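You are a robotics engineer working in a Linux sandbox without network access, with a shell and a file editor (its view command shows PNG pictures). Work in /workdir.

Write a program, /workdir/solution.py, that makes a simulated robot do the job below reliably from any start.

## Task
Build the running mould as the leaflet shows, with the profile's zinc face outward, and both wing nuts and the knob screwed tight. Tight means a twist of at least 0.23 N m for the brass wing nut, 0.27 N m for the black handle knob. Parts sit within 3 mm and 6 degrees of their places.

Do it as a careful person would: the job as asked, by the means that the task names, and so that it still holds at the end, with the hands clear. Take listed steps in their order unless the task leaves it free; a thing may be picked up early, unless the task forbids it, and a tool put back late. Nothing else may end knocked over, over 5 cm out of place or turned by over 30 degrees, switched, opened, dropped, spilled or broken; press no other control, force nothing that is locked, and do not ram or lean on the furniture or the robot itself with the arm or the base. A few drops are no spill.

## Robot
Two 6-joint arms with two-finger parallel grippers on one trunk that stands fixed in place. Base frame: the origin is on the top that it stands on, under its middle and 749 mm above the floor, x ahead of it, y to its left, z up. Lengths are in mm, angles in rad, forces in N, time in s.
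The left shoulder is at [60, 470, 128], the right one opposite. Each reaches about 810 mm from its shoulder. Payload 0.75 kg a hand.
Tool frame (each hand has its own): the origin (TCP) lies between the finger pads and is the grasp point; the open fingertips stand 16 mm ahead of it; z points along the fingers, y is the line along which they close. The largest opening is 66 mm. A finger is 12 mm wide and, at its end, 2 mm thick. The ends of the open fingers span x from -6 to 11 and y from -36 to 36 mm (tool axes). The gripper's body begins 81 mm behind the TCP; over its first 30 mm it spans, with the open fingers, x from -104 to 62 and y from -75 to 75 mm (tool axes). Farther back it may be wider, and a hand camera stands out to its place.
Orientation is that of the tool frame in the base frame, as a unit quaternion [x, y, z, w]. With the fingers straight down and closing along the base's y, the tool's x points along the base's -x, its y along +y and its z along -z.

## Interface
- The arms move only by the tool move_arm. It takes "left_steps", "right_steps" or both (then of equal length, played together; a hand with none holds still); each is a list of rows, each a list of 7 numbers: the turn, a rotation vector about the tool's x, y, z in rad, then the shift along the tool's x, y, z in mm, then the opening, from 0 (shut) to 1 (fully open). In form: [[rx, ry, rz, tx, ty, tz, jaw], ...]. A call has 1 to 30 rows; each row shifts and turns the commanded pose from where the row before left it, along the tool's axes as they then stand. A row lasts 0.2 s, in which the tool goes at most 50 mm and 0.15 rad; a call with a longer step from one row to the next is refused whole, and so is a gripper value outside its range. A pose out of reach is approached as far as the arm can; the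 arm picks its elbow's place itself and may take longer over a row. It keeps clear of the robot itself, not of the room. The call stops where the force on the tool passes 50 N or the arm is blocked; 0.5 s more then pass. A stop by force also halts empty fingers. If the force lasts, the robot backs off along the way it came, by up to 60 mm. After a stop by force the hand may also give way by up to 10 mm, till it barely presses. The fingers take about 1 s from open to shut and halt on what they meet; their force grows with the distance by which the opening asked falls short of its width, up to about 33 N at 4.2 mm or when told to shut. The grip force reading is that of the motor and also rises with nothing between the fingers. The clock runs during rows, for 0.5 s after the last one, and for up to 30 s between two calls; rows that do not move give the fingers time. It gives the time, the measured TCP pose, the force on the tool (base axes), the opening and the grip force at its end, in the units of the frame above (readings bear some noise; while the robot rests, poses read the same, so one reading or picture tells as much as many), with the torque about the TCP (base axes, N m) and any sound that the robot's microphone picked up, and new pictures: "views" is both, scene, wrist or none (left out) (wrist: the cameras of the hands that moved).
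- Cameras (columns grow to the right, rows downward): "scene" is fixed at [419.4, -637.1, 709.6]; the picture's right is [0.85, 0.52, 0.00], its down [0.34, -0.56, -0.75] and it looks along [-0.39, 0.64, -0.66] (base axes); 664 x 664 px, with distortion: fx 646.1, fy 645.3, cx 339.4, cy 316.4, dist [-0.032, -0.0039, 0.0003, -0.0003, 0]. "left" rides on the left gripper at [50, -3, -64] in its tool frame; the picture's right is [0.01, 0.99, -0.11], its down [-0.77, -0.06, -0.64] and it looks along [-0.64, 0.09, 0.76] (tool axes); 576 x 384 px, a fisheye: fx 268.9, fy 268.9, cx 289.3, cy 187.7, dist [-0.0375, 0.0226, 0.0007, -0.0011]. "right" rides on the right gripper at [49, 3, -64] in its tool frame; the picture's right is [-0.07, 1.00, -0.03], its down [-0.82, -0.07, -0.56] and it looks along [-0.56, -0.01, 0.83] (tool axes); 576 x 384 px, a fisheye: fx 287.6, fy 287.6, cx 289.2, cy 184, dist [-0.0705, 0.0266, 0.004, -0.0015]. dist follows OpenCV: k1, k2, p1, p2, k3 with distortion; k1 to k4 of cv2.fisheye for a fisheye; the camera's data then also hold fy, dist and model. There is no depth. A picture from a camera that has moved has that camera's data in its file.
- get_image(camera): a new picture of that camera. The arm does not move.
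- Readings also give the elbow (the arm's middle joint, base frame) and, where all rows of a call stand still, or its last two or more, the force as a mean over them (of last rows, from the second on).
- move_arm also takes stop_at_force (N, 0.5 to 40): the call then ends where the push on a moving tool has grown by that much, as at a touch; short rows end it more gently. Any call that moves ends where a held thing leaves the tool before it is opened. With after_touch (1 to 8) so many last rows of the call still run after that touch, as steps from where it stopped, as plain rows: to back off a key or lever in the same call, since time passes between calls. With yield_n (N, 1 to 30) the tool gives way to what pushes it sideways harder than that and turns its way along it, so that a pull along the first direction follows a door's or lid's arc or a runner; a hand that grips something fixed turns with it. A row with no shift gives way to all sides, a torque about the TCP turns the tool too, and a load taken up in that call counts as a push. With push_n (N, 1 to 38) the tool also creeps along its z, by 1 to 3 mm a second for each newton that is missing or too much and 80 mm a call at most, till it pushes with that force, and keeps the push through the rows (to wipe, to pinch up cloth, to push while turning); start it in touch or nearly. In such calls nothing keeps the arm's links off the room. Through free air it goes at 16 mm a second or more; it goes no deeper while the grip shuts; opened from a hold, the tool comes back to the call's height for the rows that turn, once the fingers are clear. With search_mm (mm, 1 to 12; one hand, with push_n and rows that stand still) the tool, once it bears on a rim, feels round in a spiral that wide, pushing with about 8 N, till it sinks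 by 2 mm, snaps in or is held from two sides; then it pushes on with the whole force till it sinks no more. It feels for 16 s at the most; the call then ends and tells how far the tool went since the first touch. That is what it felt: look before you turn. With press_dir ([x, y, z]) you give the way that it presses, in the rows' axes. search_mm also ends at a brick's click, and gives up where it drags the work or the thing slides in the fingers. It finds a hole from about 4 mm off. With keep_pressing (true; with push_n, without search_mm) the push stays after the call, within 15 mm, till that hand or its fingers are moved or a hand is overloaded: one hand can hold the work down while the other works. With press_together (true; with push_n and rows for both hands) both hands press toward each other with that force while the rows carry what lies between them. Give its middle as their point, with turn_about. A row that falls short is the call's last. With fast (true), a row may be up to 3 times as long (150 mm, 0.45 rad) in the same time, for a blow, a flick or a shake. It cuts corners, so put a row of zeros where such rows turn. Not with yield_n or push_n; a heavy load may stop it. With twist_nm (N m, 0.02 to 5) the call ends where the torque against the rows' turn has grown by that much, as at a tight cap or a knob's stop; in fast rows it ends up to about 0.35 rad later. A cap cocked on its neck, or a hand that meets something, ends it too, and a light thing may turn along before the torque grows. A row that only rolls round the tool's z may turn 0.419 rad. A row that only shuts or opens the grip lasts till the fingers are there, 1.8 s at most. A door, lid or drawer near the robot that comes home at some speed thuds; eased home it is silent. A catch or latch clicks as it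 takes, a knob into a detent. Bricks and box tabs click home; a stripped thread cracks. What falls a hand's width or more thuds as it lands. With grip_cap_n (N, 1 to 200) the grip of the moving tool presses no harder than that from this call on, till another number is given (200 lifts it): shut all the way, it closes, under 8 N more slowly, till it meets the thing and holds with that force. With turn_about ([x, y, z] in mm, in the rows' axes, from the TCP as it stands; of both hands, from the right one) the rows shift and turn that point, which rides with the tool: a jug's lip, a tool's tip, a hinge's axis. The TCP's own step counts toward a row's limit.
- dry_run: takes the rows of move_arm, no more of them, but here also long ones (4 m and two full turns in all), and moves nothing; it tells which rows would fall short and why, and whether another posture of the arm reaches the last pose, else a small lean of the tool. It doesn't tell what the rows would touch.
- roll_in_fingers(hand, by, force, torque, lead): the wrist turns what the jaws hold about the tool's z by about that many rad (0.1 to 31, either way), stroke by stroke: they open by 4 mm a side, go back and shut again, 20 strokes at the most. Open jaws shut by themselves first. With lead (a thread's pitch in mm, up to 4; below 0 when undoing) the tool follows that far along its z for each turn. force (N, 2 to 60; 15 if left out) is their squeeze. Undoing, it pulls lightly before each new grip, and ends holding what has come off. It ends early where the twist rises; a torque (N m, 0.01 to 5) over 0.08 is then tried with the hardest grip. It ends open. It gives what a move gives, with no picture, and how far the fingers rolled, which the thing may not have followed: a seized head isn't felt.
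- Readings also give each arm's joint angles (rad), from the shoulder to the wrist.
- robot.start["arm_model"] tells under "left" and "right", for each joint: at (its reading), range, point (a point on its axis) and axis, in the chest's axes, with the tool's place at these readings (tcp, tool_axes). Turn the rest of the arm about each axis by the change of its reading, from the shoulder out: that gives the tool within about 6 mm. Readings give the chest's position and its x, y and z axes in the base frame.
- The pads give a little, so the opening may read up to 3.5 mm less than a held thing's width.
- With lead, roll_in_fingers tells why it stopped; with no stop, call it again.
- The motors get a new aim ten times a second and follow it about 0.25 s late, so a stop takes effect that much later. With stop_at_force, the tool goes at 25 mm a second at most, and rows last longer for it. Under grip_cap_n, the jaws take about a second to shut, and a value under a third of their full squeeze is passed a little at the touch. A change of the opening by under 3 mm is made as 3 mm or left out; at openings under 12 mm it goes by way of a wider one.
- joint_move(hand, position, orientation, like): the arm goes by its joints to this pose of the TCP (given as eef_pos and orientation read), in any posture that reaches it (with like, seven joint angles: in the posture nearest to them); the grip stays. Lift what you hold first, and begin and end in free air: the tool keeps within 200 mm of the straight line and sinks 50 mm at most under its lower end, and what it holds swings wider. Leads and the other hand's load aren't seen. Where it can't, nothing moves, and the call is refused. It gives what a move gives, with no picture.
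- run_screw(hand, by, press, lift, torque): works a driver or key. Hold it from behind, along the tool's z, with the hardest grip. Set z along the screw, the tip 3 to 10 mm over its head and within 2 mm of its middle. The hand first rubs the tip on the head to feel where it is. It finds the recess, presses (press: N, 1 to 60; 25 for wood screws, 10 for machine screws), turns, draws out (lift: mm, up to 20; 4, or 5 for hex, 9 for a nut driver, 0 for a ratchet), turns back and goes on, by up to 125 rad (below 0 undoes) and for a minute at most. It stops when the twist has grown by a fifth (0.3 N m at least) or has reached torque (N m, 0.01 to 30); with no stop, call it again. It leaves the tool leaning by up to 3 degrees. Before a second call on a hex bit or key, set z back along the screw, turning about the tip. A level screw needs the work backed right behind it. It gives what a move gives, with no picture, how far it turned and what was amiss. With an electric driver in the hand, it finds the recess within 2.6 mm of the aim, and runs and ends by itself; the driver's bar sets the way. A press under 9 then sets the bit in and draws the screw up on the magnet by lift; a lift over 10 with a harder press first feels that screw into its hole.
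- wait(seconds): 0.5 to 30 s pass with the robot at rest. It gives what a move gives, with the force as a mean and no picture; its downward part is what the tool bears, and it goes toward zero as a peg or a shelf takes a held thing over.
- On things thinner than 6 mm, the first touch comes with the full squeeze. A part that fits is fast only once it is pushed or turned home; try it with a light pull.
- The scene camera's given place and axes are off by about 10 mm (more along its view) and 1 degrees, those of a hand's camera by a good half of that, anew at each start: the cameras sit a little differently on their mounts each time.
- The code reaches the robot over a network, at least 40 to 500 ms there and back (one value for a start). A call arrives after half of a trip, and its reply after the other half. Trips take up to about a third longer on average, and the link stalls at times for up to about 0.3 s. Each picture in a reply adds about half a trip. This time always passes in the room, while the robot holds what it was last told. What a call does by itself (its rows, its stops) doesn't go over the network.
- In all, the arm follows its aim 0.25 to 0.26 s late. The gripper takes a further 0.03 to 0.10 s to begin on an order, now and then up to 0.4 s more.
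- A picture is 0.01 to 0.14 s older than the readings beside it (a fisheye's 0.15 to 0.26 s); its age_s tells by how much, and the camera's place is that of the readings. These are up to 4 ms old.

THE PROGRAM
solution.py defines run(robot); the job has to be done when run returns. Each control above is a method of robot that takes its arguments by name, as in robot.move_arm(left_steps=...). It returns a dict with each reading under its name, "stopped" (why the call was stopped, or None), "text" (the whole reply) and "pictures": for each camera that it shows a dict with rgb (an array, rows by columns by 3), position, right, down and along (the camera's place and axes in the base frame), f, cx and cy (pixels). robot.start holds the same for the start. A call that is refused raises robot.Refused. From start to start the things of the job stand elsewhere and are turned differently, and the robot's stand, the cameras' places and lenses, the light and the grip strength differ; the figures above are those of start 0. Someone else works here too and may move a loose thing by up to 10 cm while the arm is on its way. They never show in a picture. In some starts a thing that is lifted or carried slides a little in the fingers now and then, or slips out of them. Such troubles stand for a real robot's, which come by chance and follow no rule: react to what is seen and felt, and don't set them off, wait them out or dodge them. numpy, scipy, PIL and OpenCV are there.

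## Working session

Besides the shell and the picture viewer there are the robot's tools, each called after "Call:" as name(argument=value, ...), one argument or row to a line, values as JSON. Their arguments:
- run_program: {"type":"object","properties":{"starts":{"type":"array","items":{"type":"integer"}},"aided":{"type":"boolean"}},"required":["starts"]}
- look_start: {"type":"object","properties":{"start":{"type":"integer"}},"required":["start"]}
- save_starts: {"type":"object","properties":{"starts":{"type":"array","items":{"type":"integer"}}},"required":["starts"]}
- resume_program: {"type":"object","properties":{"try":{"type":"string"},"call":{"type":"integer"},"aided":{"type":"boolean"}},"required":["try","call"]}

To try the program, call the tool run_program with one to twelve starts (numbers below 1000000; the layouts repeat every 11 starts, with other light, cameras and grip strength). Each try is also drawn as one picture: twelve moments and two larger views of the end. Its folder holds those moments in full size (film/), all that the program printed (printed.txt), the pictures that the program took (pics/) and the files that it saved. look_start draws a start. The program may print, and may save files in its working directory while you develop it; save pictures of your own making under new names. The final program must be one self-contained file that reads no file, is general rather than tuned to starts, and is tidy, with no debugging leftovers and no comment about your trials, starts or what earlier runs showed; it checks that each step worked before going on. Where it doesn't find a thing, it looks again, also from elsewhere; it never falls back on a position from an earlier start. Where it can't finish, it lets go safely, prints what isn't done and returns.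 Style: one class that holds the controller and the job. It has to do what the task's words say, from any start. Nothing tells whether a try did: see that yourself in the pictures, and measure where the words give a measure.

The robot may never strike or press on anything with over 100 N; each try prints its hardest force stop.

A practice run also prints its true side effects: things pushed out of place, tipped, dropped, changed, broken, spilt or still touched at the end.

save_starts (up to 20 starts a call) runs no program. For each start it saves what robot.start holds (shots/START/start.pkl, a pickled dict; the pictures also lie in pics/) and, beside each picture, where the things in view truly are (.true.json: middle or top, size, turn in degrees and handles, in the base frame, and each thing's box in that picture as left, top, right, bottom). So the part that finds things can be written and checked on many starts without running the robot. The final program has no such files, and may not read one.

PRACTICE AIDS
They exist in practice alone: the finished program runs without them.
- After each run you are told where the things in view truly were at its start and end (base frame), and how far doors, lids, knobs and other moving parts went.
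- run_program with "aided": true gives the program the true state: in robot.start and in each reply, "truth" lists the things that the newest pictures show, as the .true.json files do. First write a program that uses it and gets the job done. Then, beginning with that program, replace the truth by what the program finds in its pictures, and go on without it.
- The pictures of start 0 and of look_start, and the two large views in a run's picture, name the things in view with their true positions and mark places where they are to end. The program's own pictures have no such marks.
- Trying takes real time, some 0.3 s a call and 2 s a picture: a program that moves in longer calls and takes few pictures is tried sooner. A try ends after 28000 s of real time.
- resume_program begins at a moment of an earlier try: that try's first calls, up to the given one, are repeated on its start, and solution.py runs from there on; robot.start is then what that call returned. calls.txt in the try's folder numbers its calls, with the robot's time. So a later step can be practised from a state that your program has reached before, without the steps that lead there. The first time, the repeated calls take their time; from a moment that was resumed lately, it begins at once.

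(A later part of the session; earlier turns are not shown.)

```bash
cd /workdir && cat src/11_sight.py src/12_plan.py
```

```text
    # ------------------------------------------------------------ sight

    def imagine(self, arm, q):
        """The view from a posture, without its picture."""
        other = self.other(arm)
        balls = np.vstack([MAST_BALLS, self.balls(arm, q)[-10:], self.balls(other, self.joints(other))[-21:]])
        return Record(arm=arm, lens=arm.lens, mask=arm.field, slope=None, gap=self.gap(arm),
                      T=arm.base @ forward(q) @ arm.mount, doubt=np.repeat([0.5, 0.0015], 3), balls=balls,
                      screens=self.fixtures + fingers(self.tool(other), self.gap(other)))

    def look(self, arm):
        self.reply = self.robot.wait(seconds=0.5)
        arm.lens = self.robot.get_image(camera=arm.name)["pictures"][arm.name]
        view = self.imagine(arm, true_joints(arm.errors, joint_readings(arm, arm.lens), arm.load))
        prepare(view)
        return view

    def vantages(self, arm, target, distance, rise, count):
        """Free postures from which a hand's camera faces a target, within these distances and elevations."""
        arm.field = open_field(arm.lens, arm.mount, self.gap(arm))
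        found = []
        for attempt in range(4000):
            along = rot(2, RANDOM.uniform(0, 2 * np.pi)) @ rot(1, RANDOM.uniform(*rise))[:, 0]
            right = unit(np.cross(along, UP))
            turn = np.column_stack([right, np.cross(along, right), along]) @ rot(2, RANDOM.uniform(0, 2 * np.pi))
            eye = target - along * (RANDOM.uniform(*distance) + attempt / 40)
            q = self.posture(arm, rigid(turn @ rot(0, -0.25), eye) @ inv(arm.mount))
            if q is not None and q[2] > 0.6 and abs(q[3]) < 1.7 and self.clearance(arm, q) > MARGIN + 8:
                found.append(q)
                if len(found) == count:
                    break
        return found

    def visit(self, arm, postures):
        """Goes to the first of the postures to which there is a way."""
        for q in postures[:4]:
            route = self.route(arm, q)
            if route:
                self.glide(arm, route)
                return True
        return False

    def resting(self, parts, shift=2.0, turn=0.015, give=1.0):
        """Parts that stand on the bench together, as a body to fit."""
        base = parts[0]
        foot = self.bench + self.scale * base.kind.foot
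        level = at_rest(base, self.bench, self.scale) @ inv(base.pose)
        place(parts, [level @ part.pose for part in parts])
        lean = 0.02 if base.kind.foot else 0.0015 * give
        turn *= 12 if base.name == "nut" or abs(base.pose[2, 2]) < 0.7 else 1
        return Record(parts=parts, pivot=at(*middle(base)[:2], foot, yaw_of(base.pose)), step=np.zeros(6),
                      spread=np.array([shift, shift, 0.5 * give, lean, lean, turn]), loose=np.array([1, 1, 0, 0, 0, 1]))

    def gripped(self, arm, swing=0.05, sunk=0.0):
        """The part in a hand, as a body to fit: it may slide and swing between the pads."""
        arm.held.pose = at(z=-sunk) @ self.tool(arm) @ arm.grip
        spread = np.array([2, 0.5, 2, 0.015, swing, 0.15 if arm.held.name == "nut" else 0.015])
        return Record(parts=[arm.held], pivot=self.tool(arm) @ PADS, step=np.zeros(6), spread=spread,
                      loose=np.array([0.5, 0, 0.5, 0, 1, 0]))

    def follow(self, views, body):
        """Fits a body near where it is believed to be; returns how well the pictures bear that out."""
        start, results = [part.pose for part in body.parts], []
        for smears in ((), (3, 1.5, 1)):
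            place(body.parts, start)
            hunt(views, body, self.parts, smears)
            fit(views, [body], self.parts)
            results.append((support(views, body.parts, self.parts), [part.pose for part in body.parts], body.step))
        merit, poses, body.step = max(results, key=first)
        place(body.parts, poses)
        return merit

    def track(self, views, body):
        """Follows a body, seeking ever more widely till it is well borne out; returns whether it was found."""
        start, spread, least = [part.pose for part in body.parts], body.spread, body.parts[0].kind.least
        results = [(0.75 * least, start, np.zeros(6))]
        for width in (1, 3, 3, 7, 7):
            body.spread = spread * width**body.loose
            merit = self.follow(views, body) - 0.02 * (width - 1)
            results.append((merit, [part.pose for part in body.parts], body.step))
            place(body.parts, start)
            if merit > 1.4 * least:
                break
        _, poses, body.step = max(results, key=first)
        place(body.parts, poses)
        return poses is not start

    def guesses(self, parts, views, low, high):
        """Lists of poses at which the first of these parts may stand, the likeliest first."""
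        part = parts[0]
        foot = self.bench + self.scale * part.kind.foot
        if part.name == "plate":
            block = self.named("block")[0]
            yield [block.pose @ at(x * self.scale, 0, 0, turn) for x in (-15, 15) for turn in HALF_TURNS]
            return
        rivals = self.fixtures + [other for other in self.parts if not among(other, parts) and not other.kind.foot
                                  and not (part.kind.foot and other.name == "block")]

        def free(pose):
            centre = middle(Record(solid=part.solid, pose=pose))
            return norm(centre[:2]) > 45 and all(distance_to(thing, centre[None]) > 4 for thing in rivals)

        def search(lean, height):
            rest = rigid(rot(1, lean), (foot + self.scale * height) * UP)
            turns = ANY_TURN if 0 < lean < np.pi else part.kind.guesses
            return sightings(views, part.solid, self.scale * part.kind.rim, rest, low, high, turns)

        for found in zip(*(search(*rest) for rest in part.kind.rests)):
            if poses := list(filter(free, sum(found, []))):
                yield poses

    def find(self, parts, views, low=(-230, -460), high=(410, 460)):
        """Seeks parts that stand together in a rectangle of the bench; returns whether they are there."""
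        best, least = (-1, [part.pose for part in parts]), parts[0].kind.least
        for poses in islice(self.guesses(parts, views, low, high), 6):
            for pose in poses:
                near = sorted(views, key=lambda view: norm(view.T[:2, 3] - pose[:2, 3]))[:12]
                place(parts, [pose @ inv(parts[0].pose) @ part.pose for part in parts])
                best = max(best, (self.follow(near, self.resting(parts)), [part.pose for part in parts]), key=first)
            if best[0] > 1.4 * least:
                break
        place(parts, best[1])
        return best[0] > least

    def gauge(self, views):
        """Finds the size of the parts, roughly, by a brace."""
        brace, trials = new_part("brace", 1), []
        for (pose,) in list(islice(self.guesses([brace], views, (-230, -460), (410, 460)), 2)):
            for scale in np.arange(0.88, 1.13, 0.02):
                brace = new_part("brace", scale, pose)
                body = self.resting([brace])
                body.spread[0] = 8
                hunt(views, body, [])
                trials.append((support(views, [brace], []), scale))
        self.scale = max(trials, default=(0, 1.0))[1]

    def overlook(self, target, distance=(260, 320), rise=(1.05, 1.5)):
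        """Views of a place from several sides, taken by the nearest free hand."""
        arm = min(self.arms, key=lambda arm: (arm.held is not None, norm(arm.base[:3, 3] - target)))
        if not self.other(arm).held:
            self.park(self.other(arm))
        views = []

        def novelty(q):
            eye = arm.base @ forward(q) @ arm.mount
            return min((norm((eye - view.T)[:3, 3]) for view in views), default=0)

        for _ in range(4):
            if self.visit(arm, sorted(self.vantages(arm, target, distance, rise, 12), key=novelty, reverse=True)):
                views.append(self.look(arm))
        return views

    def close_up(self, part):
        return self.overlook(middle(part), (130, 200), (0.5, 1.1))

    def relocate(self, parts):
        """Looks for parts that may have been moved together: where they were, round that place, all over the bench."""
        centre = middle(parts[0])[:2]
        views = self.overlook(np.r_[centre, 30])
        if not (self.follow(views, self.resting(parts)) > 1.2 * parts[0].kind.least
                or self.find(parts, views, centre - 270, centre + 270) or self.find(parts, self.survey())):
            raise RuntimeError(f"the {parts[0].name} is nowhere to be seen")

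    def survey(self):
        views = []
        for arm in [arm for arm in self.arms if not arm.held]:
            self.stand_back()
            for q in SURVEY * arm.mirror:
                if self.clearance(arm, q) > 10 and self.visit(arm, [q]):
                    views.append(self.look(arm))
                    views[-1].bracket = inv(self.reading(arm)) @ camera_pose(arm.lens)
        self.stand_back()
        return views

    def calibrate(self, views):
        """Finds the arms' errors, the bench, and the leaflet at its wall; returns whether the grain sufficed."""
        for arm in self.arms:
            seats = [differ(view.bracket, arm.bracket) for view in views if view.arm is arm]
            arm.bracket = nudge(arm.bracket, np.median(seats, 0))
        self.bench, marks = adjust(self.arms, views)
        if len(marks) < 500:
            return False
        self.bench_edges = ConvexHull(marks).equations
        for arm in self.arms:
            arm.q = self.joints(arm)
        for view in views:
            prepare(view)
            view.doubt = np.repeat([0.1, 0.0003], 3)
        foot = leaflet_foot(views, self.bench)
        self.fixtures[2:] = [Record(solid=LEAFLET, pose=foot @ LEAFLET_LEAN)]
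        self.walls = WALLS + ([(0, 0), (200, 0)] if foot[0, 3] < 0 else [(-200, 0), (0, 0)])
        return True

    def take_stock(self, views):
        """Finds all parts and their size."""
        self.parts = []
        self.gauge(views)
        for name in KIT:
            part = new_part(name, self.scale)
            if not self.find([part], views):
                self.relocate([part])
            self.parts.append(part)
        large = [part for part in self.parts if part.name in ("brace", "slipper", "stock")]
        self.scale *= fit(views, [self.resting([part]) for part in large], self.parts, resize=True)[1]
        for part in self.parts:
            part.solid = resized(SHAPES[part.name], self.scale)
        fit(views, [self.resting([part]) for part in self.parts], self.parts)

    def named(self, name):
        return [part for part in self.parts if part.name == name and not among(part, self.mould)]

    # ------------------------------------------------------------ choosing grips and places

    def sized(self, pose):
        return rigid(pose[:3, :3], self.scale * pose[:3, 3])

    def seat(self, step):
        """Where a step's part belongs, as the slipper and the stock now stand."""
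        hosts = self.mould + self.site[len(self.mould):]
        a, b = (carry(hosts[host].pose @ self.sized(step.seat), (self.scale * x, 0, 0))
                for host, x in zip(step.hosts, (-HOLES, HOLES)))
        return at(*(a + b) / 2, np.arctan2(b[1] - a[1], b[0] - a[0]))

    def grasps(self, part, touch=None):
        """Tool poses in the part's frame, each with a mark against it."""
        touch = touch or part.kind
        tilts = np.radians(touch.tilts)
        for (rank, hold), spin, slant, tilt in product(enumerate(touch.holds), touch.spins, touch.slants, tilts):
            pinch = self.scale * np.array(hold) + 5.5 * abs(np.sin(tilt)) * round(np.cos(tilt)) * UP
            grasp = rigid(rot(2, spin + slant) @ DOWN @ rot(1, tilt), pinch) @ at(-PADS[0, 3], 0, touch.beyond - TIPS)
            if np.all(distance_to(part, carry(part.pose @ grasp, PALM_BALLS[:, :3])) > PALM_BALLS[:, 3] + 3):
                yield grasp, 0.15 * ((rank + 1) // 2) + 1.5 * abs(tilt) + 2 * abs(slant)

    def awkwardness(self, arm, tool, part, lift, turns=(0,)):
        """How hard it is to bring a hand straight down to a pose at a part, and turn it there: from 0 to infinity."""
        low, high = self.posture(arm, at(z=5) @ tool), self.posture(arm, at(z=lift) @ tool)
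        if low is None or high is None or stride(low - high) > 250 + 2 * lift:
            return np.inf
        turned = [low + turn * ROLL for turn in turns]
        if not (self.allowed(arm, turned[0]) and self.allowed(arm, turned[-1])):
            return np.inf
        gap = self.scale * part.kind.width + 2 * SIDE_GAP
        balls = np.vstack([self.balls(arm, q, gap)[:-4] for q in turned + [(low + high) / 2, high]])
        room = self.room(balls, [part], MAST_BALLS + (0, 0, 0, 12))
        if room < 0 or np.any(balls[:, 2] - 1.4 * balls[:, 3] < self.bench) or self.meets_base(arm, low):
            return np.inf
        mishaps = sum(norm(differ(tool, pose) / np.repeat([130, 0.15], 3)) < 1 for pose in arm.mishaps)
        return 5 * max(0, 0.9 - high[2])**2 + max(0, abs(low[5]) - 2.6) + 3 * np.exp(-room / 1.5) + 0.5 * mishaps

    def meets_base(self, arm, q):
        """Whether the robot would hold the hand off the arm's own base in this posture, or just beyond it."""
        tool, key = forward(q), (arm.name, *q.round(2))
        near = norm(tool[:2, 3]) < 215 or (-280 < tool[0, 3] < 0 and abs(tool[1, 3]) < 175)
        if near and key not in self.held_off:
            beyond = inverse(at(*-8 * unit(tool[:2, 3]), -10) @ tool)
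            way = [self.command(arm, q) for q in np.linspace(arm.q, beyond, 12)]
            self.held_off[key] = "last pose" in self.robot.dry_run(**{arm.name + "_steps": self.rows(arm, way)})["text"]
        return self.held_off.get(key, False)

    def plan(self, part, seats, lift=0, arms=None):
        """The best way to take a part where it stands and lower it onto one of the seats, or None."""
        best, known = Record(cost=99), {}

        def rate(arm, tool, lift):
            key = (arm.name, lift, *tool.round(2).ravel())
            if key not in known:
                known[key] = self.awkwardness(arm, tool, part, lift)
            return known[key]

        for (grasp, mark), arm in product(sorted(self.grasps(part), key=lambda pair: pair[1]), arms or self.arms):
            wrist = carry(grasp, (0, 0, -HAND)) + lift * UP
            for seat in seats if mark < best.cost - 0.1 else ():
                if norm(carry(seat, wrist) - arm.base[:3, 3]) < REACH:
                    cost = mark + rate(arm, part.pose @ grasp, 60)
                    cost += rate(arm, seat @ grasp, lift + 25) if cost < best.cost - 0.1 else np.inf
                    if cost < best.cost:
                        best = Record(cost=cost, part=part, touch=part.kind, arm=arm, grasp=grasp, seat=seat)
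        return best if best.cost < 99 else None

    def plan_step(self, step, part, arms=None):
        seats = [self.seat(step) @ at(z=step.release, yaw=turn) for turn in part.kind.alike]
        return self.plan(part, seats, self.scale * step.entries[0] - step.release, arms)

    def plan_screwing(self, step, part):
        """Which hand turns a part on its stud, from which posture, and how the other holds the mould; or None."""
        stud, best, stroke = self.seat(step), Record(cost=99), np.linspace(0, part.kind.stroke + 0.3, 13)
        handles = [(self.mould[0], SLIPPER_ENDS, 0)] * (part.name == "nut")
        handles += [(brace, brace.kind, len(handles)) for brace in self.mould if brace.name == "brace"]
        holds = sorted(((fault + mark / 4 + 2 * np.exp(-norm((handle.pose @ grasp - stud)[:2, 3]) / 60), handle, grasp)
                        for handle, touch, fault in handles for grasp, mark in self.grasps(handle, touch)), key=first)
        height = TIPS + self.scale * part.kind.holds[0][2] + (3.5 if part.name == "nut" else -part.kind.beyond)
        for arm in self.arms:
            helper, turns = self.other(arm), []
            for yaw in ANY_TURN:
                tool = stud @ rigid(rot(2, yaw) @ DOWN, (0, 0, height))
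                if (cost := self.awkwardness(arm, tool, part, 40, stroke)) < best.cost:
                    q = inverse(inv(arm.base) @ tool)
                    swept = np.vstack([self.balls(arm, q + turn * ROLL, OPEN) for turn in stroke])
                    turns.append((cost + 3 * np.exp((12 - apart(swept, MAST_BALLS)) / 6), tool, swept))
            for mark, handle, grasp in holds if turns else ():
                if mark + min(turn[0] for turn in turns) < best.cost - 0.1:
                    mark += self.awkwardness(helper, handle.pose @ grasp, handle, handle.kind.hover + 7)
                    for cost, tool, swept in turns if mark < best.cost else ():
                        q = inverse(inv(helper.base) @ handle.pose @ grasp)
                        room = apart(self.balls(helper, q, handle.kind.width), swept)
                        if room > 15 and (cost := cost + mark + 2 * np.exp(-room / 12)) < best.cost:
                            hold = Record(arm=helper, part=handle, grasp=grasp)
                            best = Record(cost=cost, arm=arm, start=inv(stud) @ tool, hold=hold)
        return best if best.cost < 99 else None

    def on_bench(self, points):
        """How far points lie within the part of the bench that was seen."""
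        return -(points[..., :2] @ self.bench_edges[:, :2].T + self.bench_edges[:, 2]).max(-1)

    def stake_out(self, pose):
        self.site = [new_part(name, self.scale, pose) for name in ("slipper", "stock")]
        self.site += [new_part("brace", self.scale, pose @ self.sized(brace_seat(side, 0))) for side in (-1, 1)]

    def in_the_way(self, part):
        """Whether a loose part stands on the site, or so near that the mould would keep the hand from it."""
        if part.name not in ("stock", "brace", "nut", "knob") or among(part, self.mould):
            return False
        site = self.site[:{"stock": 1, "brace": 2}.get(part.name, 4)]
        return any(distance_to(thing, carry(part.pose, part.solid.spots)).min() < 10
                   or distance_to(thing, middle(part)[None]) < 48 for thing in site)

    def free_spots(self, part, fits, rest=at(), edge=15):
        """The roomiest poses for a part on the bench, clear of the site, at which it passes a test."""
        home, spots, fitting = part.pose, [], []
        shoulder = self.nearest(middle(part)).base[:2, 3]
        for x, y, yaw in RANDOM.uniform((-120, -340, 0), (340, 340, 2 * np.pi), (700, 3)):
            part.pose, far = at(x, y, self.bench, yaw) @ self.sized(rest), norm((x, y) - shoulder)
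            balls = cloud(part.solid, part.pose)
            within = far < 680 and self.on_bench(balls).min() > edge and abs(balls[:, 1]).max() < 355
            if within and not self.in_the_way(part):
                spots.append((min(45, self.room(balls, [part])) - max(0, far - 560) / 8, part.pose))
        for room, part.pose in sorted(spots, key=first, reverse=True):
            if room > 5 and len(fitting) < 12 and fits():
                fitting.append(part.pose)
        part.pose = home
        return fitting

    def plan_aside(self, part, step=None):
        """A plan that sets a part down clear of the site, and where it can be taken to a step's seat; or None."""
        spots = self.free_spots(part, lambda: not step or price(self.plan_step(step, part)) < 2.5)
        return self.plan(part, spots) or self.plan_touch(part, NUT_WINGS, spots * (part.name == "nut"))

    def plan_righting(self, knob):
        """A plan that stands a fallen knob up, or else lays it on its side where that can be done; or None."""
        def spun(spots):
            return [spot @ at(yaw=turn) for spot, turn in product(spots, ANY_TURN)]

        def fits():
            tipped, knob.pose = knob.pose, at_rest(knob, self.bench, self.scale)
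            plan, knob.pose = self.plan(knob, spun([at(*middle(knob)[:2], self.bench)])), tipped
            return price(plan) < 1.5

        spots = self.free_spots(knob, fits, KNOB_TIPPED, 60)
        return self.plan(knob, spun(at(*spot[:2, 3], self.bench) for spot in spots)) or self.plan(knob, spun(spots))

    def plan_touch(self, part, touch, spots):
        """A plan that moves a part to the first possible spot, touching it elsewhere than at its holds; or None."""
        part.kind = touch
        plan = next(filter(None, (self.plan(part, [spot]) for spot in spots)), None)
        part.kind = KINDS[part.name]
        return plan

    def plan_drag(self, part, step):
        """A plan that slides a brace away from an arm's base, to where it can be picked up; or None."""
        home, spots = part.pose, []
        away = unit((middle(part) - self.nearest(middle(part)).base[:3, 3]) * (1, 1, 0))
        for length, turn in product((70, 100, 130), (0, 0.5, -0.5, 1, -1, 1.5, -1.5)):
            way = [at(*share * length * rot(2, turn) @ away) @ home for share in (0.25, 0.5, 0.75, 1)]
            balls, part.pose = np.vstack([cloud(part.solid, pose) for pose in way]), way[-1]
            free = self.room(balls, [part]) > 5 and self.on_bench(middle(part)) > 50
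            if free and (onward := self.plan_step(step, part)):
                spots.append((onward.cost + length / 500, part.pose))
        part.pose = home
        return self.plan_touch(part, BRACE_BACK, [spot for _, spot in sorted(spots, key=first)])

    def rehearsal(self, site):
        """The costs, one by one, of building the mould with the slipper at this pose."""
        slipper, hands = self.named("slipper")[0], {part.name: self.nearest(middle(part)) for part in self.parts}
        for part in filter(self.in_the_way, self.parts):
            yield 1 + (part.name != "nut") + price(self.plan(part, [part.pose])) / 2
            part.pose = AWAY
        if site is not slipper.pose:
            yield 1.5 + price(self.plan(slipper, [site]))
        slipper.pose, self.mould = site, [slipper]
        for step in STEPS:
            plan = cheapest(self.plan_step(step, part) for part in self.named(step.kind))
            if plan is None:
                part = min(self.named(step.kind), key=lambda part: part.pose[2, 3])
                if part.pose is not AWAY:
                    yield 1 if part.name == "brace" or not part.kind.foot and self.plan(part, [part.pose]) else np.inf
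                part.pose = self.seat(step)
                plan = self.plan_step(step, part, [hands[part.name]])
            if plan is None:
                yield 4
                plan = self.plan_step(step, part)
            yield price(plan)
            plan.part.pose = plan.seat
            self.mould.append(plan.part)
            if step.twist:
                yield price(self.plan_screwing(step, plan.part))

    def rehearse(self, site, limit):
        """What it would cost to build the mould at a site, reckoned no further than the limit."""
        poses, total = [part.pose for part in self.parts], 0
        self.stake_out(site)
        for cost in self.rehearsal(site):
            if (total := total + cost) >= limit:
                break
        place(self.parts, poses)
        self.mould = []
        return total

    def choose_site(self):
        """A pose for the slipper at which the mould has room and every part can be brought to it."""
        slipper = self.named("slipper")[0]
        sites = np.array([at(x, y, self.bench, yaw) for x, y, yaw in product(
            range(-40, 341, 15), range(-180, 181, 15), np.radians(range(0, 360, 10)))])

        def spread_out(points):
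            return self.scale * np.array(points) @ sites[:, :3, :3].transpose(0, 2, 1) + sites[:, None, :3, 3]

        def strain(points, name, reach):
            shoulder = self.nearest(middle(self.named(name)[0])).base[:3, 3]
            return ((norm((spread_out(points) - shoulder)[..., :2], axis=2) - reach).clip(0) / 50)**2

        cost = (strain([(0, 0, 0), (70, -12, 0)], "pin", 500).sum(1)
                + strain([(82, 44, 0), (82, -44, 0)], "brace", 520).clip(0, 1.2).sum(1)
                + strain([(0, STUD_Y, 0), (0, -STUD_Y, 0), (STUD_X, 0, 0)], "knob", 480).clip(0, 1.2).sum(1))
        studs = spread_out([(0, STUD_Y, 0), (0, -STUD_Y, 0), (STUD_X, 0, 0), (70, 0, 0)])
        keep = (cost < 7) & (self.on_bench(studs).min(1) > 0) & (norm(studs[..., :2], axis=2).min(1) > 85)
        sites, cost = sites[keep], cost[keep]
        ends = list(product((-10, 0, 10), (-110, 110), (10,)))
        border = spread_out([(x, y, 10) for x in (-20, 20) for y in range(-110, 111, 10)] + ends
                            + [(x, y, 10) for x in range(-42, 229, 10) for y in (9, -9, -9 - 14 * (x > 0))])
        room = norm(border[..., :2], axis=2).min(1) - 63
        for points in border.transpose(1, 0, 2):
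            gaps = [distance_to(thing, points) for thing in self.fixtures + self.named("block")]
            room = np.min([room, self.on_bench(points), *gaps], 0)
        tight = np.where(room > 6, 2 * np.exp(-room / 10), np.inf)
        for part in self.named("nut") + self.named("brace") + self.named("knob"):
            cost += norm((border - middle(part))[..., :2], axis=2).min(1) < 48
        order = np.argsort(cost + tight + RANDOM.uniform(0, 0.7, len(cost)))
        trials, best = [(tight[k], sites[k]) for k in order[:300] if tight[k] < np.inf], (np.inf, None)
        self.stake_out(slipper.pose)
        stock = cloud(self.site[1].solid, slipper.pose)
        if min(self.room(stock, [part for part in self.parts if part.name != "block"]), *self.on_bench(stock)) > 20:
            trials.insert(0, (0, slipper.pose))
        for rank, (mark, site) in enumerate(trials):
            if rank < 100 or best[0] > 8:
                best = min(best, (mark + self.rehearse(site, best[0] - mark + 0.01), site), key=first)
        if best[1] is None:
            raise RuntimeError("there is no room to build the mould")
        self.stake_out(best[1])
        return best[1]
```

```bash
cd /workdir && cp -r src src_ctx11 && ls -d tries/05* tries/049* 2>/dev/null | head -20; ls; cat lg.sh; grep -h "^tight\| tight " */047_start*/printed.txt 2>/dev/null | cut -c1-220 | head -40
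```

```text
build.sh
dev
dev.sh
lg.sh
pics
plain_048.py
res.sh
runs
sh.sh
shots
solution.py
src
src_ctx10
src_ctx11
src_ctx4
src_ctx5
src_ctx6
src_ctx7
src_ctx8
src_ctx9
src_old
start0
#!/bin/sh
grep -vE "${2:-settle}" /workdir/runs/$1/log.txt | cut -c1-200 | sed -E 's/(settle \[[^]]*\] \[[^]]*\]).*\]/\1/;'
```

```bash
cd /workdir && cat dev/mov.py dev/mov2.py dev/sim.py dev/h.py dev/log.py dev/r1.py res.sh
```

```text
"""planning sim with a moved part: mov.py RUNS ; prints failures"""
from sim import *
import copy,h
N=int(os.environ.get('N',6));KS=os.environ.get('K','brace nut knob').split()
def displace(m,p,R):
    home=p.pose
    for _ in range(300):
        d=rot(2,R.uniform(0,6.283))[:,0]*R.uniform(50,95);p.pose=at(*d)@home
        if p.name=='knob':
            lean,z=p.kind.rests[R.choice(3,p=[.2,.2,.6])];p.pose=p.pose@at(yaw=R.uniform(0,6.28))@at(-27*np.sin(lean))@rigid(rot(1,lean),(0,0,z*m.scale))
        c=np.hstack([carry(p.pose,p.solid.points[::3]),np.zeros((len(p.solid.points[::3]),1))])
        pad=np.any((abs(c[:,1])>362)&(c[:,0]>-155)&(c[:,0]<170))
        under=any(distance_to(t,c[:,:3]*(1,1,0)+(0,0,middle(t)[2])).min()<10 for t in m.mould)
        if m.room(c,[p])>10 and m.on_bench(c).min()>15 and not pad and not under and abs(c[:,1]).max()<420: return True
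    p.pose=home
def go(run):
    m=restore(None,ck(run));m.errand=None;m.site=[]
    for a in m.arms: a.mishaps=[];a.lens=None
    m.reply={k:v for k,v in m.reply.items() if k!='pictures'}
    states=[];seen=set()
    class Grab(dict): pass
    def spy(m,pl):
        i=[k for k,p in enumerate(m.parts) if p is pl.part][0]
        if i not in seen and pl.part.name in KS:
            seen.add(i);states.append((i,pickle.dumps({k:v for k,v in m.__dict__.items() if not callable(v)})))
    simulate(m,spy);R=np.random.default_rng(int(run[-2:]));res={}
    for i,s in states:
        for k in range(N):
            m=MouldBuilder.__new__(MouldBuilder);m.__dict__=pickle.loads(s);p=m.parts[i]
            if len(m.mould)<2:
                m.mould=[]
                if k>1: continue
            if not displace(m,p,R): continue
            d=pickle.dumps((m.__dict__,0));was=np.r_[xyzt(p.pose),p.pose[2,2]].round();r=simulate(m);res.setdefault(p.name,[]).append('FAIL' in r)
            if 'FAIL' in r: f=f'/tmp/mov_{run[-2:]}_{i}_{k}.pkl';open(f,'wb').write(d);print('  ',f[9:-4],p.name,was,r[-75:],flush=True)
    print(run,{k:'%d/%d'%(sum(v),len(v)) for k,v in res.items()},flush=True)
if __name__=='__main__':
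    for run in sys.argv[1:]: go(os.path.basename(run))
from syn import *
W=np.full((800,1500,3),255,np.uint8)
for k,f in enumerate(sorted(glob.glob('/tmp/mov_'+sys.argv[1]+'.pkl'))):
    m=restore(None,f);t=time.time()
    if k<6: plot(m,W,np.array([250+500*(k%3),250+400*(k//3)]))
    r=simulate(m);print(f[9:-4],'%.0fs'%(time.time()-t),r[-110:],flush=True)
cv2.imwrite('a.png',W)
"""offline planning test: run build() with teleports from a set_up checkpoint"""
from h import *
import re
def ck(run):
    n=[int(l.split()[0]) for l in open(f'/workdir/runs/{run}/log.txt') if 'checkpoint set_up' in l][0]
    return f'/workdir/runs/{run}/ck_{n}.pkl'
def show(pl,mark=''): return '%s%s:%s%.1f/%d'%(mark,pl.part.name[:3],pl.arm.name[0],pl.cost,round(np.degrees(np.arccos(-pl.grasp[2,2]))))
def meets(self,arm,q):
    T=forward(q);r=norm(T[:2,3]);u=unit(T[:2,3]);lean=-(T[:2,2]@u)
    radial=abs(T[:2,1]@u)
    if abs(T[1,3])<141+abs(T[1,1])*0 and -215<T[0,3]<110 and T[2,3]<-105 and abs(T[1,1])>.5: return True
    return r<(150+25*radial)-170*max(0,lean)
MouldBuilder.meets_base=meets
def simulate(m,jit=None):
    out=[]
    def take(pl): jit and jit(m,pl);m.errand=pl;pl.home=pl.part.pose;out.append(show(pl))
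    def put(arm,spot): p=m.errand.part;p.pose=spot@at(*RANDOM.normal(size=2),0,RANDOM.normal()*.01);p.pose=at_rest(p,m.bench,m.scale);out[-1]='*'+out[-1]
    def drag(pl): pl.part.pose=pl.seat;out.append(show(pl,'~'))
    def draw_in(pl): pl.part.pose=pl.part.pose@at(y=pl.grasp[1,3]);out.append(show(pl,'>'))
    m.draw_in=draw_in
    def set_on(st):
        m.fetch(st);m.errand.part.pose=m.errand.seat@at(z=-st.release);return m.errand.part
    def screw(st,p):
        pl=m.plan_screwing(st,p)
        if not pl: raise RuntimeError('noscrew')
        out.append('(%s%.1f)'%(pl.arm.name[0],pl.cost))
    m.take,m.put_down,m.drag,m.set_on,m.screw,m.lock_square=take,put,drag,set_on,screw,screw
    try:
        while len(m.mould)<=len(STEPS):
            m.advance()
            if len(m.mould)==1: out.append(str(xyzt(m.mould[0].pose)[[0,1,3]].round().astype(int)))
    except RuntimeError as e: out.append('FAIL '+str(e))
    return ' '.join(out)
if __name__=='__main__':
  for run in sys.argv[1:]:
    run=os.path.basename(run)
    m=restore(None,ck(run));m.errand=None;m.site=[]
    for a in m.arms: a.mishaps=[]
    t=time.time();r=simulate(m);s=int(run.split('start')[1]);print(s,s%11,'%.2f'%m.scale,'%.0fs'%(time.time()-t),r,flush=True)
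import glob,pickle,time,os,sys
exec(compile(''.join(open(f).read() for f in sorted(glob.glob('/workdir/src/*.py'))),'/workdir/dev/all.py','exec'))
open('/workdir/dev/all.py','w').write(''.join(open(f).read() for f in sorted(glob.glob('/workdir/src/*.py'))))
from common import tile
from lay import things
from PIL import Image
def raw(f):
    d,V=pickle.load(open(f,'rb'));m=MouldBuilder.__new__(MouldBuilder);m.__dict__=d;d.setdefault('walls',WALLS);return m,V
def load(s): return raw(f'/workdir/dev/cal{s}.pkl')
def truth(s):
    out=[]
    for t in things(s):
        k=[k for k in list(SHAPES)+['leaflet'] if t['name'].endswith(k)][0];out.append((k,at(*t['centre'][:2],t['foot_top_z'][0],np.radians(t['yaw'])),t['size']))
    sc=[z[0]/268 for k,p,z in out if k=='stock'][0]
    return [(k,p@at(-92.5*sc,7*sc) if k=='stock' else p) for k,p,z in out],sc
exec(open('/workdir/dev/dbg.py').read())
MouldBuilder.note=lambda m,*a:None
def snap(run,n):
    f=sorted(glob.glob(f'/workdir/runs/{run}/v_{n}_*.pkl'),key=os.path.getmtime)[0];m,V=raw(f)
    for v in V: prepare(v)
    for p in m.parts: p.kind=KINDS[p.name];p.solid=resized(SHAPES[p.name],m.scale)
    return m,V,f.split('_')[-1][:-4]
"""logging hooks for dev runs"""
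def _fmt(x):
    if isinstance(x,np.ndarray): return '['+' '.join('%.1f'%v for v in x.ravel())+']'
    return '%.2f'%x if isinstance(x,float) else str(x)
def _note(m,*a):
    print(' ',getattr(m.robot,'n',0),*map(_fmt,a),file=open('log.txt','a'))
    if a[0]=='MISHAP':
        import traceback;print(m.robot.n,traceback.format_exc(),file=open('err.txt','a'));ckpt(m,'mishap')
MouldBuilder.note=_note
_snapped=set()
def _snap(m,views,tag,show=None):
    n=getattr(m.robot,'n',0)
    if n in _snapped: return
    _snapped.add(n)
    _pk.dump((dict(m.__dict__,robot=None,views=None,reply={k:x for k,x in m.reply.items() if k!='pictures'}),[slim(v) for v in views]),open(f'v_{n}_{tag}.pkl','wb'))
_follow=MouldBuilder.follow
def _f(m,views,body,*a,**k):
    p=body.parts[0].pose
    if len(views)<5: _snap(m,views,body.parts[0].name)
    r=_follow(m,views,body,*a,**k)
    if len(views)<5: m.note('follow',body.parts[0].name,len(views),float(r),body.step*DEG)
    return r
MouldBuilder.follow=_f
hook('find',lambda m,r,p,*a:m.note('find',p[0].name,r,xyzt(p[0].pose)))
hook('drop_to_rest',lambda m,r,st,p,V:m.note('rest',r,len(V),m.offsets(st,p)))
hook('relocate',lambda m,r,p:m.note('relocated',p[0].name,xyzt(p[0].pose)))
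hook('calibrate',lambda m,r,V:m.note('bench',m.bench))
hook('take_stock',lambda m,r,V:m.note('scale',float(m.scale)))
hook('choose_site',lambda m,r:m.note('site',xyzt(r)))
hook('take',lambda m,r,pl:m.note('take',pl.part.name,r,pl.arm.name,'tilt',np.degrees(np.arccos(-pl.grasp[2,2])),pl.cost))
hook('post_watcher',lambda m,r,arm:m.note('watcher',r,(inv(m.tool(arm))@m.tool(m.other(arm))@m.other(arm).mount)[:3,3]))
hook('set_up',lambda m,r:ckpt(m,'set_up'))
hook('lay_slipper',lambda m,r:ckpt(m,'slipper'))
hook('insert',lambda m,r,st,pl:ckpt(m,'inserted '+st.name))
hook('mount',lambda m,r,st:ckpt(m,st.name))
hook('drag',lambda m,r,pl:m.note('drag',r,xyzt(pl.seat),xyzt(pl.part.pose),pl.grasp[:3,3]))
_screw=MouldBuilder.screw
def _s(m,*a): ckpt(m,'before screw');return _screw(m,*a)
MouldBuilder.screw=_s
_seen={}
def _truth(m,r,arm):
    for t in getattr(m.robot,'truth',None) or []:
        v=np.array(t['centre']+[t['tilt']]);L=_seen.setdefault(t['name'].split()[-1],[])
        if not any(abs(v-w).max()<4 for w in L[-(2 if t['name'][-3:] in('nut','ace') else 1)*2:]):
            L.append(v);m.note('TRUE',t['name'].split()[-1],t['centre'],'yaw',t['yaw'],'tilt',t['tilt'])
hook('look',_truth)
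def run(robot):
    m=MouldBuilder(Spy(robot))
    try: m.build()
    except Exception:
        import traceback;t=traceback.format_exc();print(t.splitlines()[-1]);open('err.txt','a').write(t)
        ckpt(m,'failed')
    import resource;m.note('rss',resource.getrusage(0).ru_maxrss//1024)
#!/bin/sh
# res.sh RUN CALL [template]: dev build that resumes build() from a checkpoint
cd /workdir && sed "s/RUN/$1/;s/CALL/$2/" ${3:-dev/r5.py} > /tmp/r.py && ./dev.sh /tmp/r.py
```

```bash
cd /workdir && grep -H " tight " runs/047_start*/log.txt | sed -E 's/runs.047_start//;s/.log.txt//;s/\] \[.*//' | cut -c1-200 | head -60; ls runs/050*; cat runs/050*/printed.txt | cut -c1-200 | head -60; cat dev/dbg.py dev/r5.py
```

```text
78:  1035 tight 15.80 0.13 [0.0 2.8 3.8 3.5 4.0 3.9 3.6 4.6 4.7
78:  1251 tight 17.40 0.15 [0.0 0.8 3.2 2.6 3.3 3.5 3.7 3.9 4.4 4.7
78:  1462 tight 33.60 0.15 [0.0 -0.2 2.3 3.0 3.3 3.3 3.9 4.1 4.1 4.7 4.6 5.2
79:  853 tight 15.00 0.15 [0.0 3.6 4.2 4.3 4.0 4.6 4.7
79:  1096 tight 15.00 0.16 [0.0 0.9 3.5 3.4 3.8 4.4 4.4
79:  1286 tight 15.40 0.17 [0.0 2.9 3.7 3.6 3.6 4.5 5.2
79:  1480 tight 35.40 0.15 [0.0 -1.3 1.0 3.5 3.7 4.4 4.2 4.3 4.9 4.8
80:  877 tight 14.50 0.14 [0.0 2.2 4.1 4.5 4.5
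80:  1081 tight 17.50 0.13 [0.0 3.4 4.4 4.2 4.6
80:  1315 tight 34.50 0.17 [0.0 -1.7 -0.1 3.4 2.8 2.9 3.0 3.0 3.7 3.5 3.7 3.6 3.4 3.5 4.0 3.8 3.7 3.8 4.3 3.9 3.9 3.8 3.9 4.4 4.7 4.6 4.4 4.5
81:  834 tight 16.00 0.15 [0.0 2.7 3.2 3.7 3.5 4.1 4.6
81:  1072 tight 14.00 0.11 [0.0 1.0 3.8 3.6 4.0 3.9 4.2 4.7
81:  1287 tight 16.80 0.14 [0.0 1.2 3.0 3.0 3.1 3.9 3.5 4.1 4.1 4.3 5.0
81:  1497 tight 33.20 0.15 [0.0 -1.6 0.3 2.9 3.3 3.4 3.6 3.1 3.5 3.6 3.5 3.6 3.6 3.6 3.9 3.9 3.8 3.9 4.4 4.4 4.3 4.7 4.4 4.6 4.4 4.2 4.9 4.7
82:  1072 tight 13.80 0.11 [0.0 3.9 3.5 3.2 4.0 4.3 4.4
82:  1261 tight 13.90 0.12 [0.0 2.7 3.9 4.0 4.1 4.2 4.4
82:  1476 tight 32.60 0.13 [0.0 -1.8 0.4 2.4 2.5 3.0 2.8 2.8 2.9 3.2 2.8 2.8 3.3 3.3 3.6 3.4 3.3 3.6 3.5 3.8 3.6 3.7 3.6 3.6 4.1 3.7 3.9 3.9
82:  1493 tight 32.60 0.13 [0.0 -1.0 0.5 4.1 3.9 4.8 4.1 4.5 4.6 4.2 4.6 4.5 4.9
83:  893 tight 15.80 0.14 [0.0 1.7 3.9 4.2 3.9 4.5 4.6
83:  1125 tight 15.50 0.10 [0.0 3.3 4.0 3.8 4.0 4.1 5.1
83:  1322 tight 15.50 0.14 [0.0 2.5 3.4 4.2 4.0 4.5 4.9
83:  1507 tight 15.80 0.12 [0.0 1.3 3.4 3.2 3.7 3.8 4.5 4.6
83:  1722 tight 36.40 0.12 [0.0 -0.6 1.4 2.4 2.3 2.2 2.6 3.0 2.7 2.8 2.8 3.2 3.4 3.2 3.0 3.5 3.2 3.8 3.9 3.2 3.7 3.5 3.9 4.2 4.0 4.1 4.1 3.9
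84:  1252 tight 14.90 0.13 [0.0 0.7 3.1 3.2 4.0 3.7 4.3 4.2 4.6
84:  1473 tight 15.20 0.11 [0.0 2.8 4.3 4.2 4.4
84:  1656 tight 35.30 0.10 [0.0 -0.8 1.5 2.7 3.0 3.2 3.3 3.1 3.1 3.4 3.1 3.4 3.3 3.7 3.9 3.9 4.2 4.1 4.1
85:  1110 tight 14.80 0.10 [0.0 2.7 3.8 3.6 3.9 4.2 4.5
85:  1317 tight 14.80 0.13 [0.0 2.2 3.9 4.1 3.8 4.5 5.0
85:  1558 tight 33.90 0.14 [0.0 -1.1 1.3 2.3 2.8 2.5 2.7 2.3 2.8 3.4 3.5 3.7 3.2 4.0 3.4 3.2 3.2 3.7 3.7 4.0 3.8 3.7 3.7 3.8 4.1 4.6 4.6 4.0
86:  913 tight 15.20 0.10 [0.0 3.3 3.5 4.0 4.3 4.4
86:  1139 tight 14.80 0.15 [0.0 1.1 3.3 3.3 3.2 3.6 3.9 4.1 4.7
86:  1419 tight 34.80 0.14 [0.0 -1.5 2.5 2.7 2.9 2.7 3.2 3.0 3.1 3.3 3.0 3.7 3.2 3.3 3.6 3.5 3.8 3.8 3.6 3.6 3.5 3.8 4.0 4.6 4.6 4.4 4.5 4.5
87:  913 tight 14.80 0.16 [0.0 0.7 2.3 3.3 4.1 4.4 4.5
87:  1096 tight 14.80 0.14 [0.0 0.2 4.1 4.0 4.4 4.7
87:  1323 tight 35.20 0.14 [0.0 -0.4 0.8 3.2 3.2 3.4 3.7 3.9 4.7 4.9
calls.txt
film
film.png
pics
printed.txt
solution.py
0 [252.4, -124.4, 114.4] 15.6 0.02 [2.1, 3.8, 2.1] 0.325 [211.1, 61.4, 110.6] 26.1 [('pper', [165.0, -91.0, 54.0], 70.0, 0), (' nut', [252.0, -123.0, 103.0], 75.0, 0)] 
0 [252.5, -124.4, 114.4] 15.6 0.08 [-1.2, -1.1, -0.3] 0.325    
2 [252.5, -124.5, 114.4] 15.6 0.24 [-0.3, -0.8, -0.7] 0.347 [211.1, 61.5, 110.6] 26.1 [('pper', [165.0, -91.0, 54.0], 70.0, 0), (' nut', [252.0, -123.0, 103.0], 73.0, 0)] 
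4 [252.5, -124.7, 114.4] 15.6 0.22 [0.2, -1.9, 0.1] 0.391    
6 [252.5, -124.8, 114.4] 15.6 0.25 [0.0, -2.5, 0.0] 0.447    
8 [252.6, -124.9, 114.4] 15.6 0.24 [3.2, 3.2, 3.2] 0.513    
10 [252.7, -124.9, 114.4] 15.6 0.24 [-0.8, -1.9, 0.1] 0.572 [211.1, 61.5, 110.6] 26.1 [('pper', [164.0, -92.0, 54.0], 70.0, 0), (' nut', [251.0, -123.0, 103.0], 61.0, 0)] 
12 [252.9, -125.1, 114.4] 15.6 0.29 [2.9, 4.0, 3.2] 0.632    
14 [252.9, -125.1, 114.4] 15.6 0.26 [3.7, 3.8, 3.6] 0.689    
16 [253.0, -125.2, 114.4] 15.6 0.29 [3.3, 2.5, 2.9] 0.749    
18 [253.0, -125.2, 114.4] 15.6 0.28 [3.3, 3.9, 2.4] 0.806 [211.1, 61.5, 110.6] 26.1 [('pper', [165.0, -91.0, 54.0], 70.0, 0), (' nut', [252.0, -123.0, 103.0], 47.0, 0)] 
20 [253.1, -125.3, 114.3] 15.6 0.32 [3.4, 3.6, 1.9] 0.874    
22 [253.1, -125.3, 114.3] 15.6 0.32 [-0.4, -3.0, -0.1] 0.934    
24 [253.2, -125.3, 114.3] 15.6 0.33 [2.6, 2.1, 2.0] 0.993    
26 [253.2, -125.3, 114.3] 15.6 0.32 [0.4, -0.3, 1.1] 1.052 [211.0, 61.6, 110.6] 26.1 [('pper', [165.0, -91.0, 54.0], 70.0, 0), (' nut', [252.0, -122.0, 103.0], 33.0, 0)] 
"""development hooks: logging, overlays, checkpoints.  exec'd after the sources."""
import pickle as _pk, time as _time, os as _os
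from PIL import Image as _Image
np.set_printoptions(precision=2, suppress=True, linewidth=200)
DEG=np.array([1,1,1,57.3,57.3,57.3])
def draw(v,parts,k=2,show=None):
    im=cv2.resize((255*(v.lens['rgb']/255)**.7*(.7+.3*v.mask[...,None])).astype(np.uint8),None,fx=k,fy=k,interpolation=cv2.INTER_CUBIC)
    for e in outlines([v],show or parts,parts):
        for p in ((e.pixels+.5)*k-.5).round().astype(int): im[p[1],p[0]]=(0,255,255)
    return im
def slim(v): return Record(**{k:x for k,x in vars(v).items() if k not in('tone','slope','edges','mask')})
class Spy:
    def __init__(s,r,n=0): s.r=r;s.n=n;s.Refused=r.Refused;s.start=r.start;s.truth=None
    def __getattr__(s,k):
        def f(**a):
            s.n+=1
            try: r=getattr(s.r,k)(**a)
            except s.Refused as e: print('   refused',s.n,k,str(e)[:200],file=open('log.txt','a'));raise
            s.truth=r.get('truth',s.truth)
            if r.get('stopped') and 'as much as was asked' not in r['stopped']: print('   !',s.n,k,r['stopped'][:200],file=open('log.txt','a'))
            extra=[l for l in r['text'].split('\n') if not l.startswith(('t:','left','right','chest','stopped','truth','stops so far'))]
            if extra and k not in('get_image','dry_run'): print('   ?',s.n,k,' | '.join(extra)[:300],file=open('log.txt','a'))
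            return r
        return f
def hook(name,after):
    f=getattr(MouldBuilder,name)
    def g(self,*a,**k):
        r=f(self,*a,**k);after(self,r,*a,**k);return r
    setattr(MouldBuilder,name,g)
def xyzt(T): return np.r_[T[:3,3],np.degrees(yaw_of(T))].round(1)
def ckpt(m,tag):
    d=dict(m.__dict__,robot=None,views=None);_pk.dump((d,m.robot.n),open(f'ck_{m.robot.n}.pkl','wb'));m.note('== checkpoint',tag,'t',m.reply['t'],'cpu %.0f'%_time.process_time())
def restore(robot,f):
    d,n=_pk.load(open(f,'rb'));m=MouldBuilder.__new__(MouldBuilder);m.__dict__=d;m.robot=Spy(robot,n) if robot else None
    m.__dict__.setdefault('held_off',{})
    if len(m.fixtures)>2: m.__dict__.setdefault('walls',WALLS+(200,0)*np.sign(WALLS)*(WALLS*m.fixtures[2].pose[0,3]<0))
    for p in m.parts: p.kind=KINDS[p.name];p.solid=resized(SHAPES[p.name],m.scale)
    return m
def run(robot):
    m=restore(robot,'/workdir/runs/RUN/ck_CALL.pkl');m.errand=None
    try: m.build()
    except Exception:
        import traceback;t=traceback.format_exc();print(t.splitlines()[-1]);open('err.txt','a').write(t)
```

```bash
cd /workdir && ls /tmp/mov_* 2>/dev/null | wc -l; ls runs/049_start5009; cat runs/049_start5009/printed.txt; grep -n "def cloud" -A12 src/*.py; grep -n "def distance_to" -A12 src/*.py; grep -n "def middle" -A4 src/*.py; grep -n "^MAST\|^TOP\|^STUD\|^RANDOM\|^SIDE_GAP\|^MARGIN\|^OPEN" -A1 src/*.py; cat dev/syn.py | head -60; (cd dev && K="nut" N=8 timeout 900 python3 mov.py 047_start81 047_start82 047_start83 047_start84 > /tmp/mov_a.txt 2>&1 &) ; (cd dev && K="nut knob" N=5 timeout 900 python3 mov.py 047_start78 047_start79 047_start80 047_start85 > /tmp/mov_b.txt 2>&1 &)
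```

```text
23
calls.txt
film
film.png
pics
printed.txt
solution.py
Mishap: the plate isn't where it should be.
Mishap: the nut isn't where it should be.
Mishap: the high wing nut is out of reach.
Mishap: the high wing nut is out of reach.
Mishap: the high wing nut is out of reach.
Mishap: the high wing nut is out of reach.
Mishap: the high wing nut is out of reach.
Mishap: the high wing nut is out of reach.
Mishap: the high wing nut is out of reach.
Not done: high wing nut, knob.
src/02_shapes.py:71:def cloud(solid, pose):
src/02_shapes.py-72-    """Small balls along a solid's edges."""
src/02_shapes.py-73-    return np.hstack([carry(pose, solid.spots), np.ones((len(solid.spots), 1))])
src/02_shapes.py-74-
src/02_shapes.py-75-
src/02_shapes.py-76-def apart(balls, others):
src/02_shapes.py-77-    return (cdist(balls[:, :3], others[:, :3]) - others[:, 3] - balls[:, 3:]).min()
src/02_shapes.py-78-
src/02_shapes.py-79-
src/02_shapes.py-80-def distance_to(thing, points):
src/02_shapes.py-81-    """Distance of each point from the boxes round a thing's pieces."""
src/02_shapes.py-82-    local = ((points - thing.pose[:3, 3]) @ thing.pose[:3, :3])[:, None]
src/02_shapes.py-83-    outside = np.maximum(thing.solid.boxes[:, 0] - local, local - thing.solid.boxes[:, 1])
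src/02_shapes.py:80:def distance_to(thing, points):
src/02_shapes.py-81-    """Distance of each point from the boxes round a thing's pieces."""
src/02_shapes.py-82-    local = ((points - thing.pose[:3, 3]) @ thing.pose[:3, :3])[:, None]
src/02_shapes.py-83-    outside = np.maximum(thing.solid.boxes[:, 0] - local, local - thing.solid.boxes[:, 1])
src/02_shapes.py-84-    return (norm(outside.clip(0), axis=2) + outside.max(2).clip(None, 0)).min(1)
src/02_shapes.py-85-
src/02_shapes.py-86-
src/02_shapes.py-87-def blocked(solid, points, eye, margin):
src/02_shapes.py-88-    """Which lines of sight from the points to the eye pass through the solid (all in its frame)."""
src/02_shapes.py-89-    ray = eye - points + 1e-9
src/02_shapes.py-90-    a, b = (solid.low - margin - points) / ray, (solid.high + margin - points) / ray
src/02_shapes.py-91-    near = np.flatnonzero(np.minimum(a, b).max(1).clip(0) < np.maximum(a, b).min(1).clip(None, 1))
src/02_shapes.py-92-    hit = np.zeros(len(points), bool)
src/02_shapes.py:63:def middle(thing):
src/02_shapes.py-64-    return carry(thing.pose, (thing.solid.low + thing.solid.high) / 2)
src/02_shapes.py-65-
src/02_shapes.py-66-
src/02_shapes.py-67-def among(thing, things):
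src/00_head.py:18:RANDOM = np.random.default_rng(0)
src/00_head.py-19-
--
src/01_geom.py:102:OPEN, MARGIN = 66.0, 18.0                                # the jaws' widest opening; room to keep on the way
src/01_geom.py:103:SIDE_GAP = 6.0                                           # room between a part and each finger that passes it
src/01_geom.py-104-DOWN = rot(1, np.pi)
--
src/01_geom.py:161:MAST_BALLS = np.array([(0, 0, 0, 54), (0, 0, 30, 54), (0, 0, 60, 39)]
src/01_geom.py-162-                      + [(-0.28 * (z - 60), 0, z, 32) for z in range(90, 700, 30)])
--
src/02_shapes.py:101:TOP, LAP, BRACE = 85.0, 45.0, 12.0    # top of slipper and stock, floor of their joint, a brace's thickness
src/02_shapes.py:102:STUD_X, STUD_Y, HOLES = 165.0, 88.0, 93.5
src/02_shapes.py-103-UP = np.array([0.0, 0.0, 1.0])
"""synthetic layouts for the planning sim"""
from sim import *
A={'block':(83,200,92,25,27,13),'b1':(41,-322,182,65,20,9),'b2':(100,-236,184,50,18,11),'knob':(162,314,0,50,45,0),
   'n1':(172,68,88,40,45,22),'n2':(226,175,94,25,36,24),'slipper':(70,-133,94,33,22,11),'stock':(-73,202,98,45,33,13)}
B={'block':(222,-140,-82,70,27,14),'b1':(190,340,5,50,15,12),'b2':(133,264,6,50,18,11),'knob':(53,-291,0,50,35,0),
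   'n1':(43,-95,-105,35,30,22),'n2':(28,-188,-84,55,30,28),'slipper':(167,155,-94,30,22,11),'stock':(240,-253,-90,60,33,25)}
def make(seed):
    R=np.random.default_rng(seed);s=44+R.integers(11);typ=B if s%11 in(2,4,10) else A
    m=restore(None,ck(f'037_start{s}'));m.errand=None;m.site=[]
    for a in m.arms: a.mishaps=[]
    P={p.name:p for p in m.parts};P['b1'],P['b2']=m.named('brace');P['n1'],P['n2']=m.named('nut')
    rel={k:inv(P['block'].pose)@P[k].pose for k in('pin','plate')}
    if (rel['plate'][0,3]<0): rel={k:at(yaw=np.pi)@v for k,v in rel.items()}
    while True:
        for p in m.parts: p.pose=AWAY
        for k in('slipper','stock','block','b1','b2','n1','n2','knob'):
            for _ in range(200):
                x,y,a=np.array(typ[k][:3])+R.uniform(-1.75,1.75,3)*typ[k][3:];p=P[k]
                if typ is B and k in('stock','block') and R.random()<.2: a+=180
                p.pose=at(x,y,m.bench,np.radians(a))@(at(-92.5*m.scale,7*m.scale) if k=='stock' else at())
                c=np.hstack([carry(p.pose,p.solid.points[::3]),np.zeros((len(p.solid.points[::3]),1))])
                if m.room(c,[p])>(22 if k[0] in 'nk' else 15) and m.on_bench(c).min()>0 and abs(c[:,1]).max()<(400 if k=='knob' else 385): break
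            else: break
            if k=='block':
                for q in rel: P[q].pose=p.pose@rel[q]
        else: return m
def plot(m,W,o,site=True):
    px=lambda p:(o-.5*np.array(p)[...,1::-1]).astype(np.int32)
    def dr(t,c):
        for b in t.solid.boxes: cv2.polylines(W,[cv2.convexHull(px(carry(t.pose,box(*b.T))))],True,c)
    for t in m.parts+m.fixtures[:2]: dr(t,(0,0,0))
    for t in m.site: dr(t,(0,160,0))
    cv2.circle(W,px([0,0,0]),26,(0,0,255))
if __name__=='__main__':
    for seed in eval(sys.argv[1]):
        m=make(seed);t=time.time();r=simulate(m);print(seed,'%.2f'%m.scale,'%.0fs'%(time.time()-t),r,flush=True)
```

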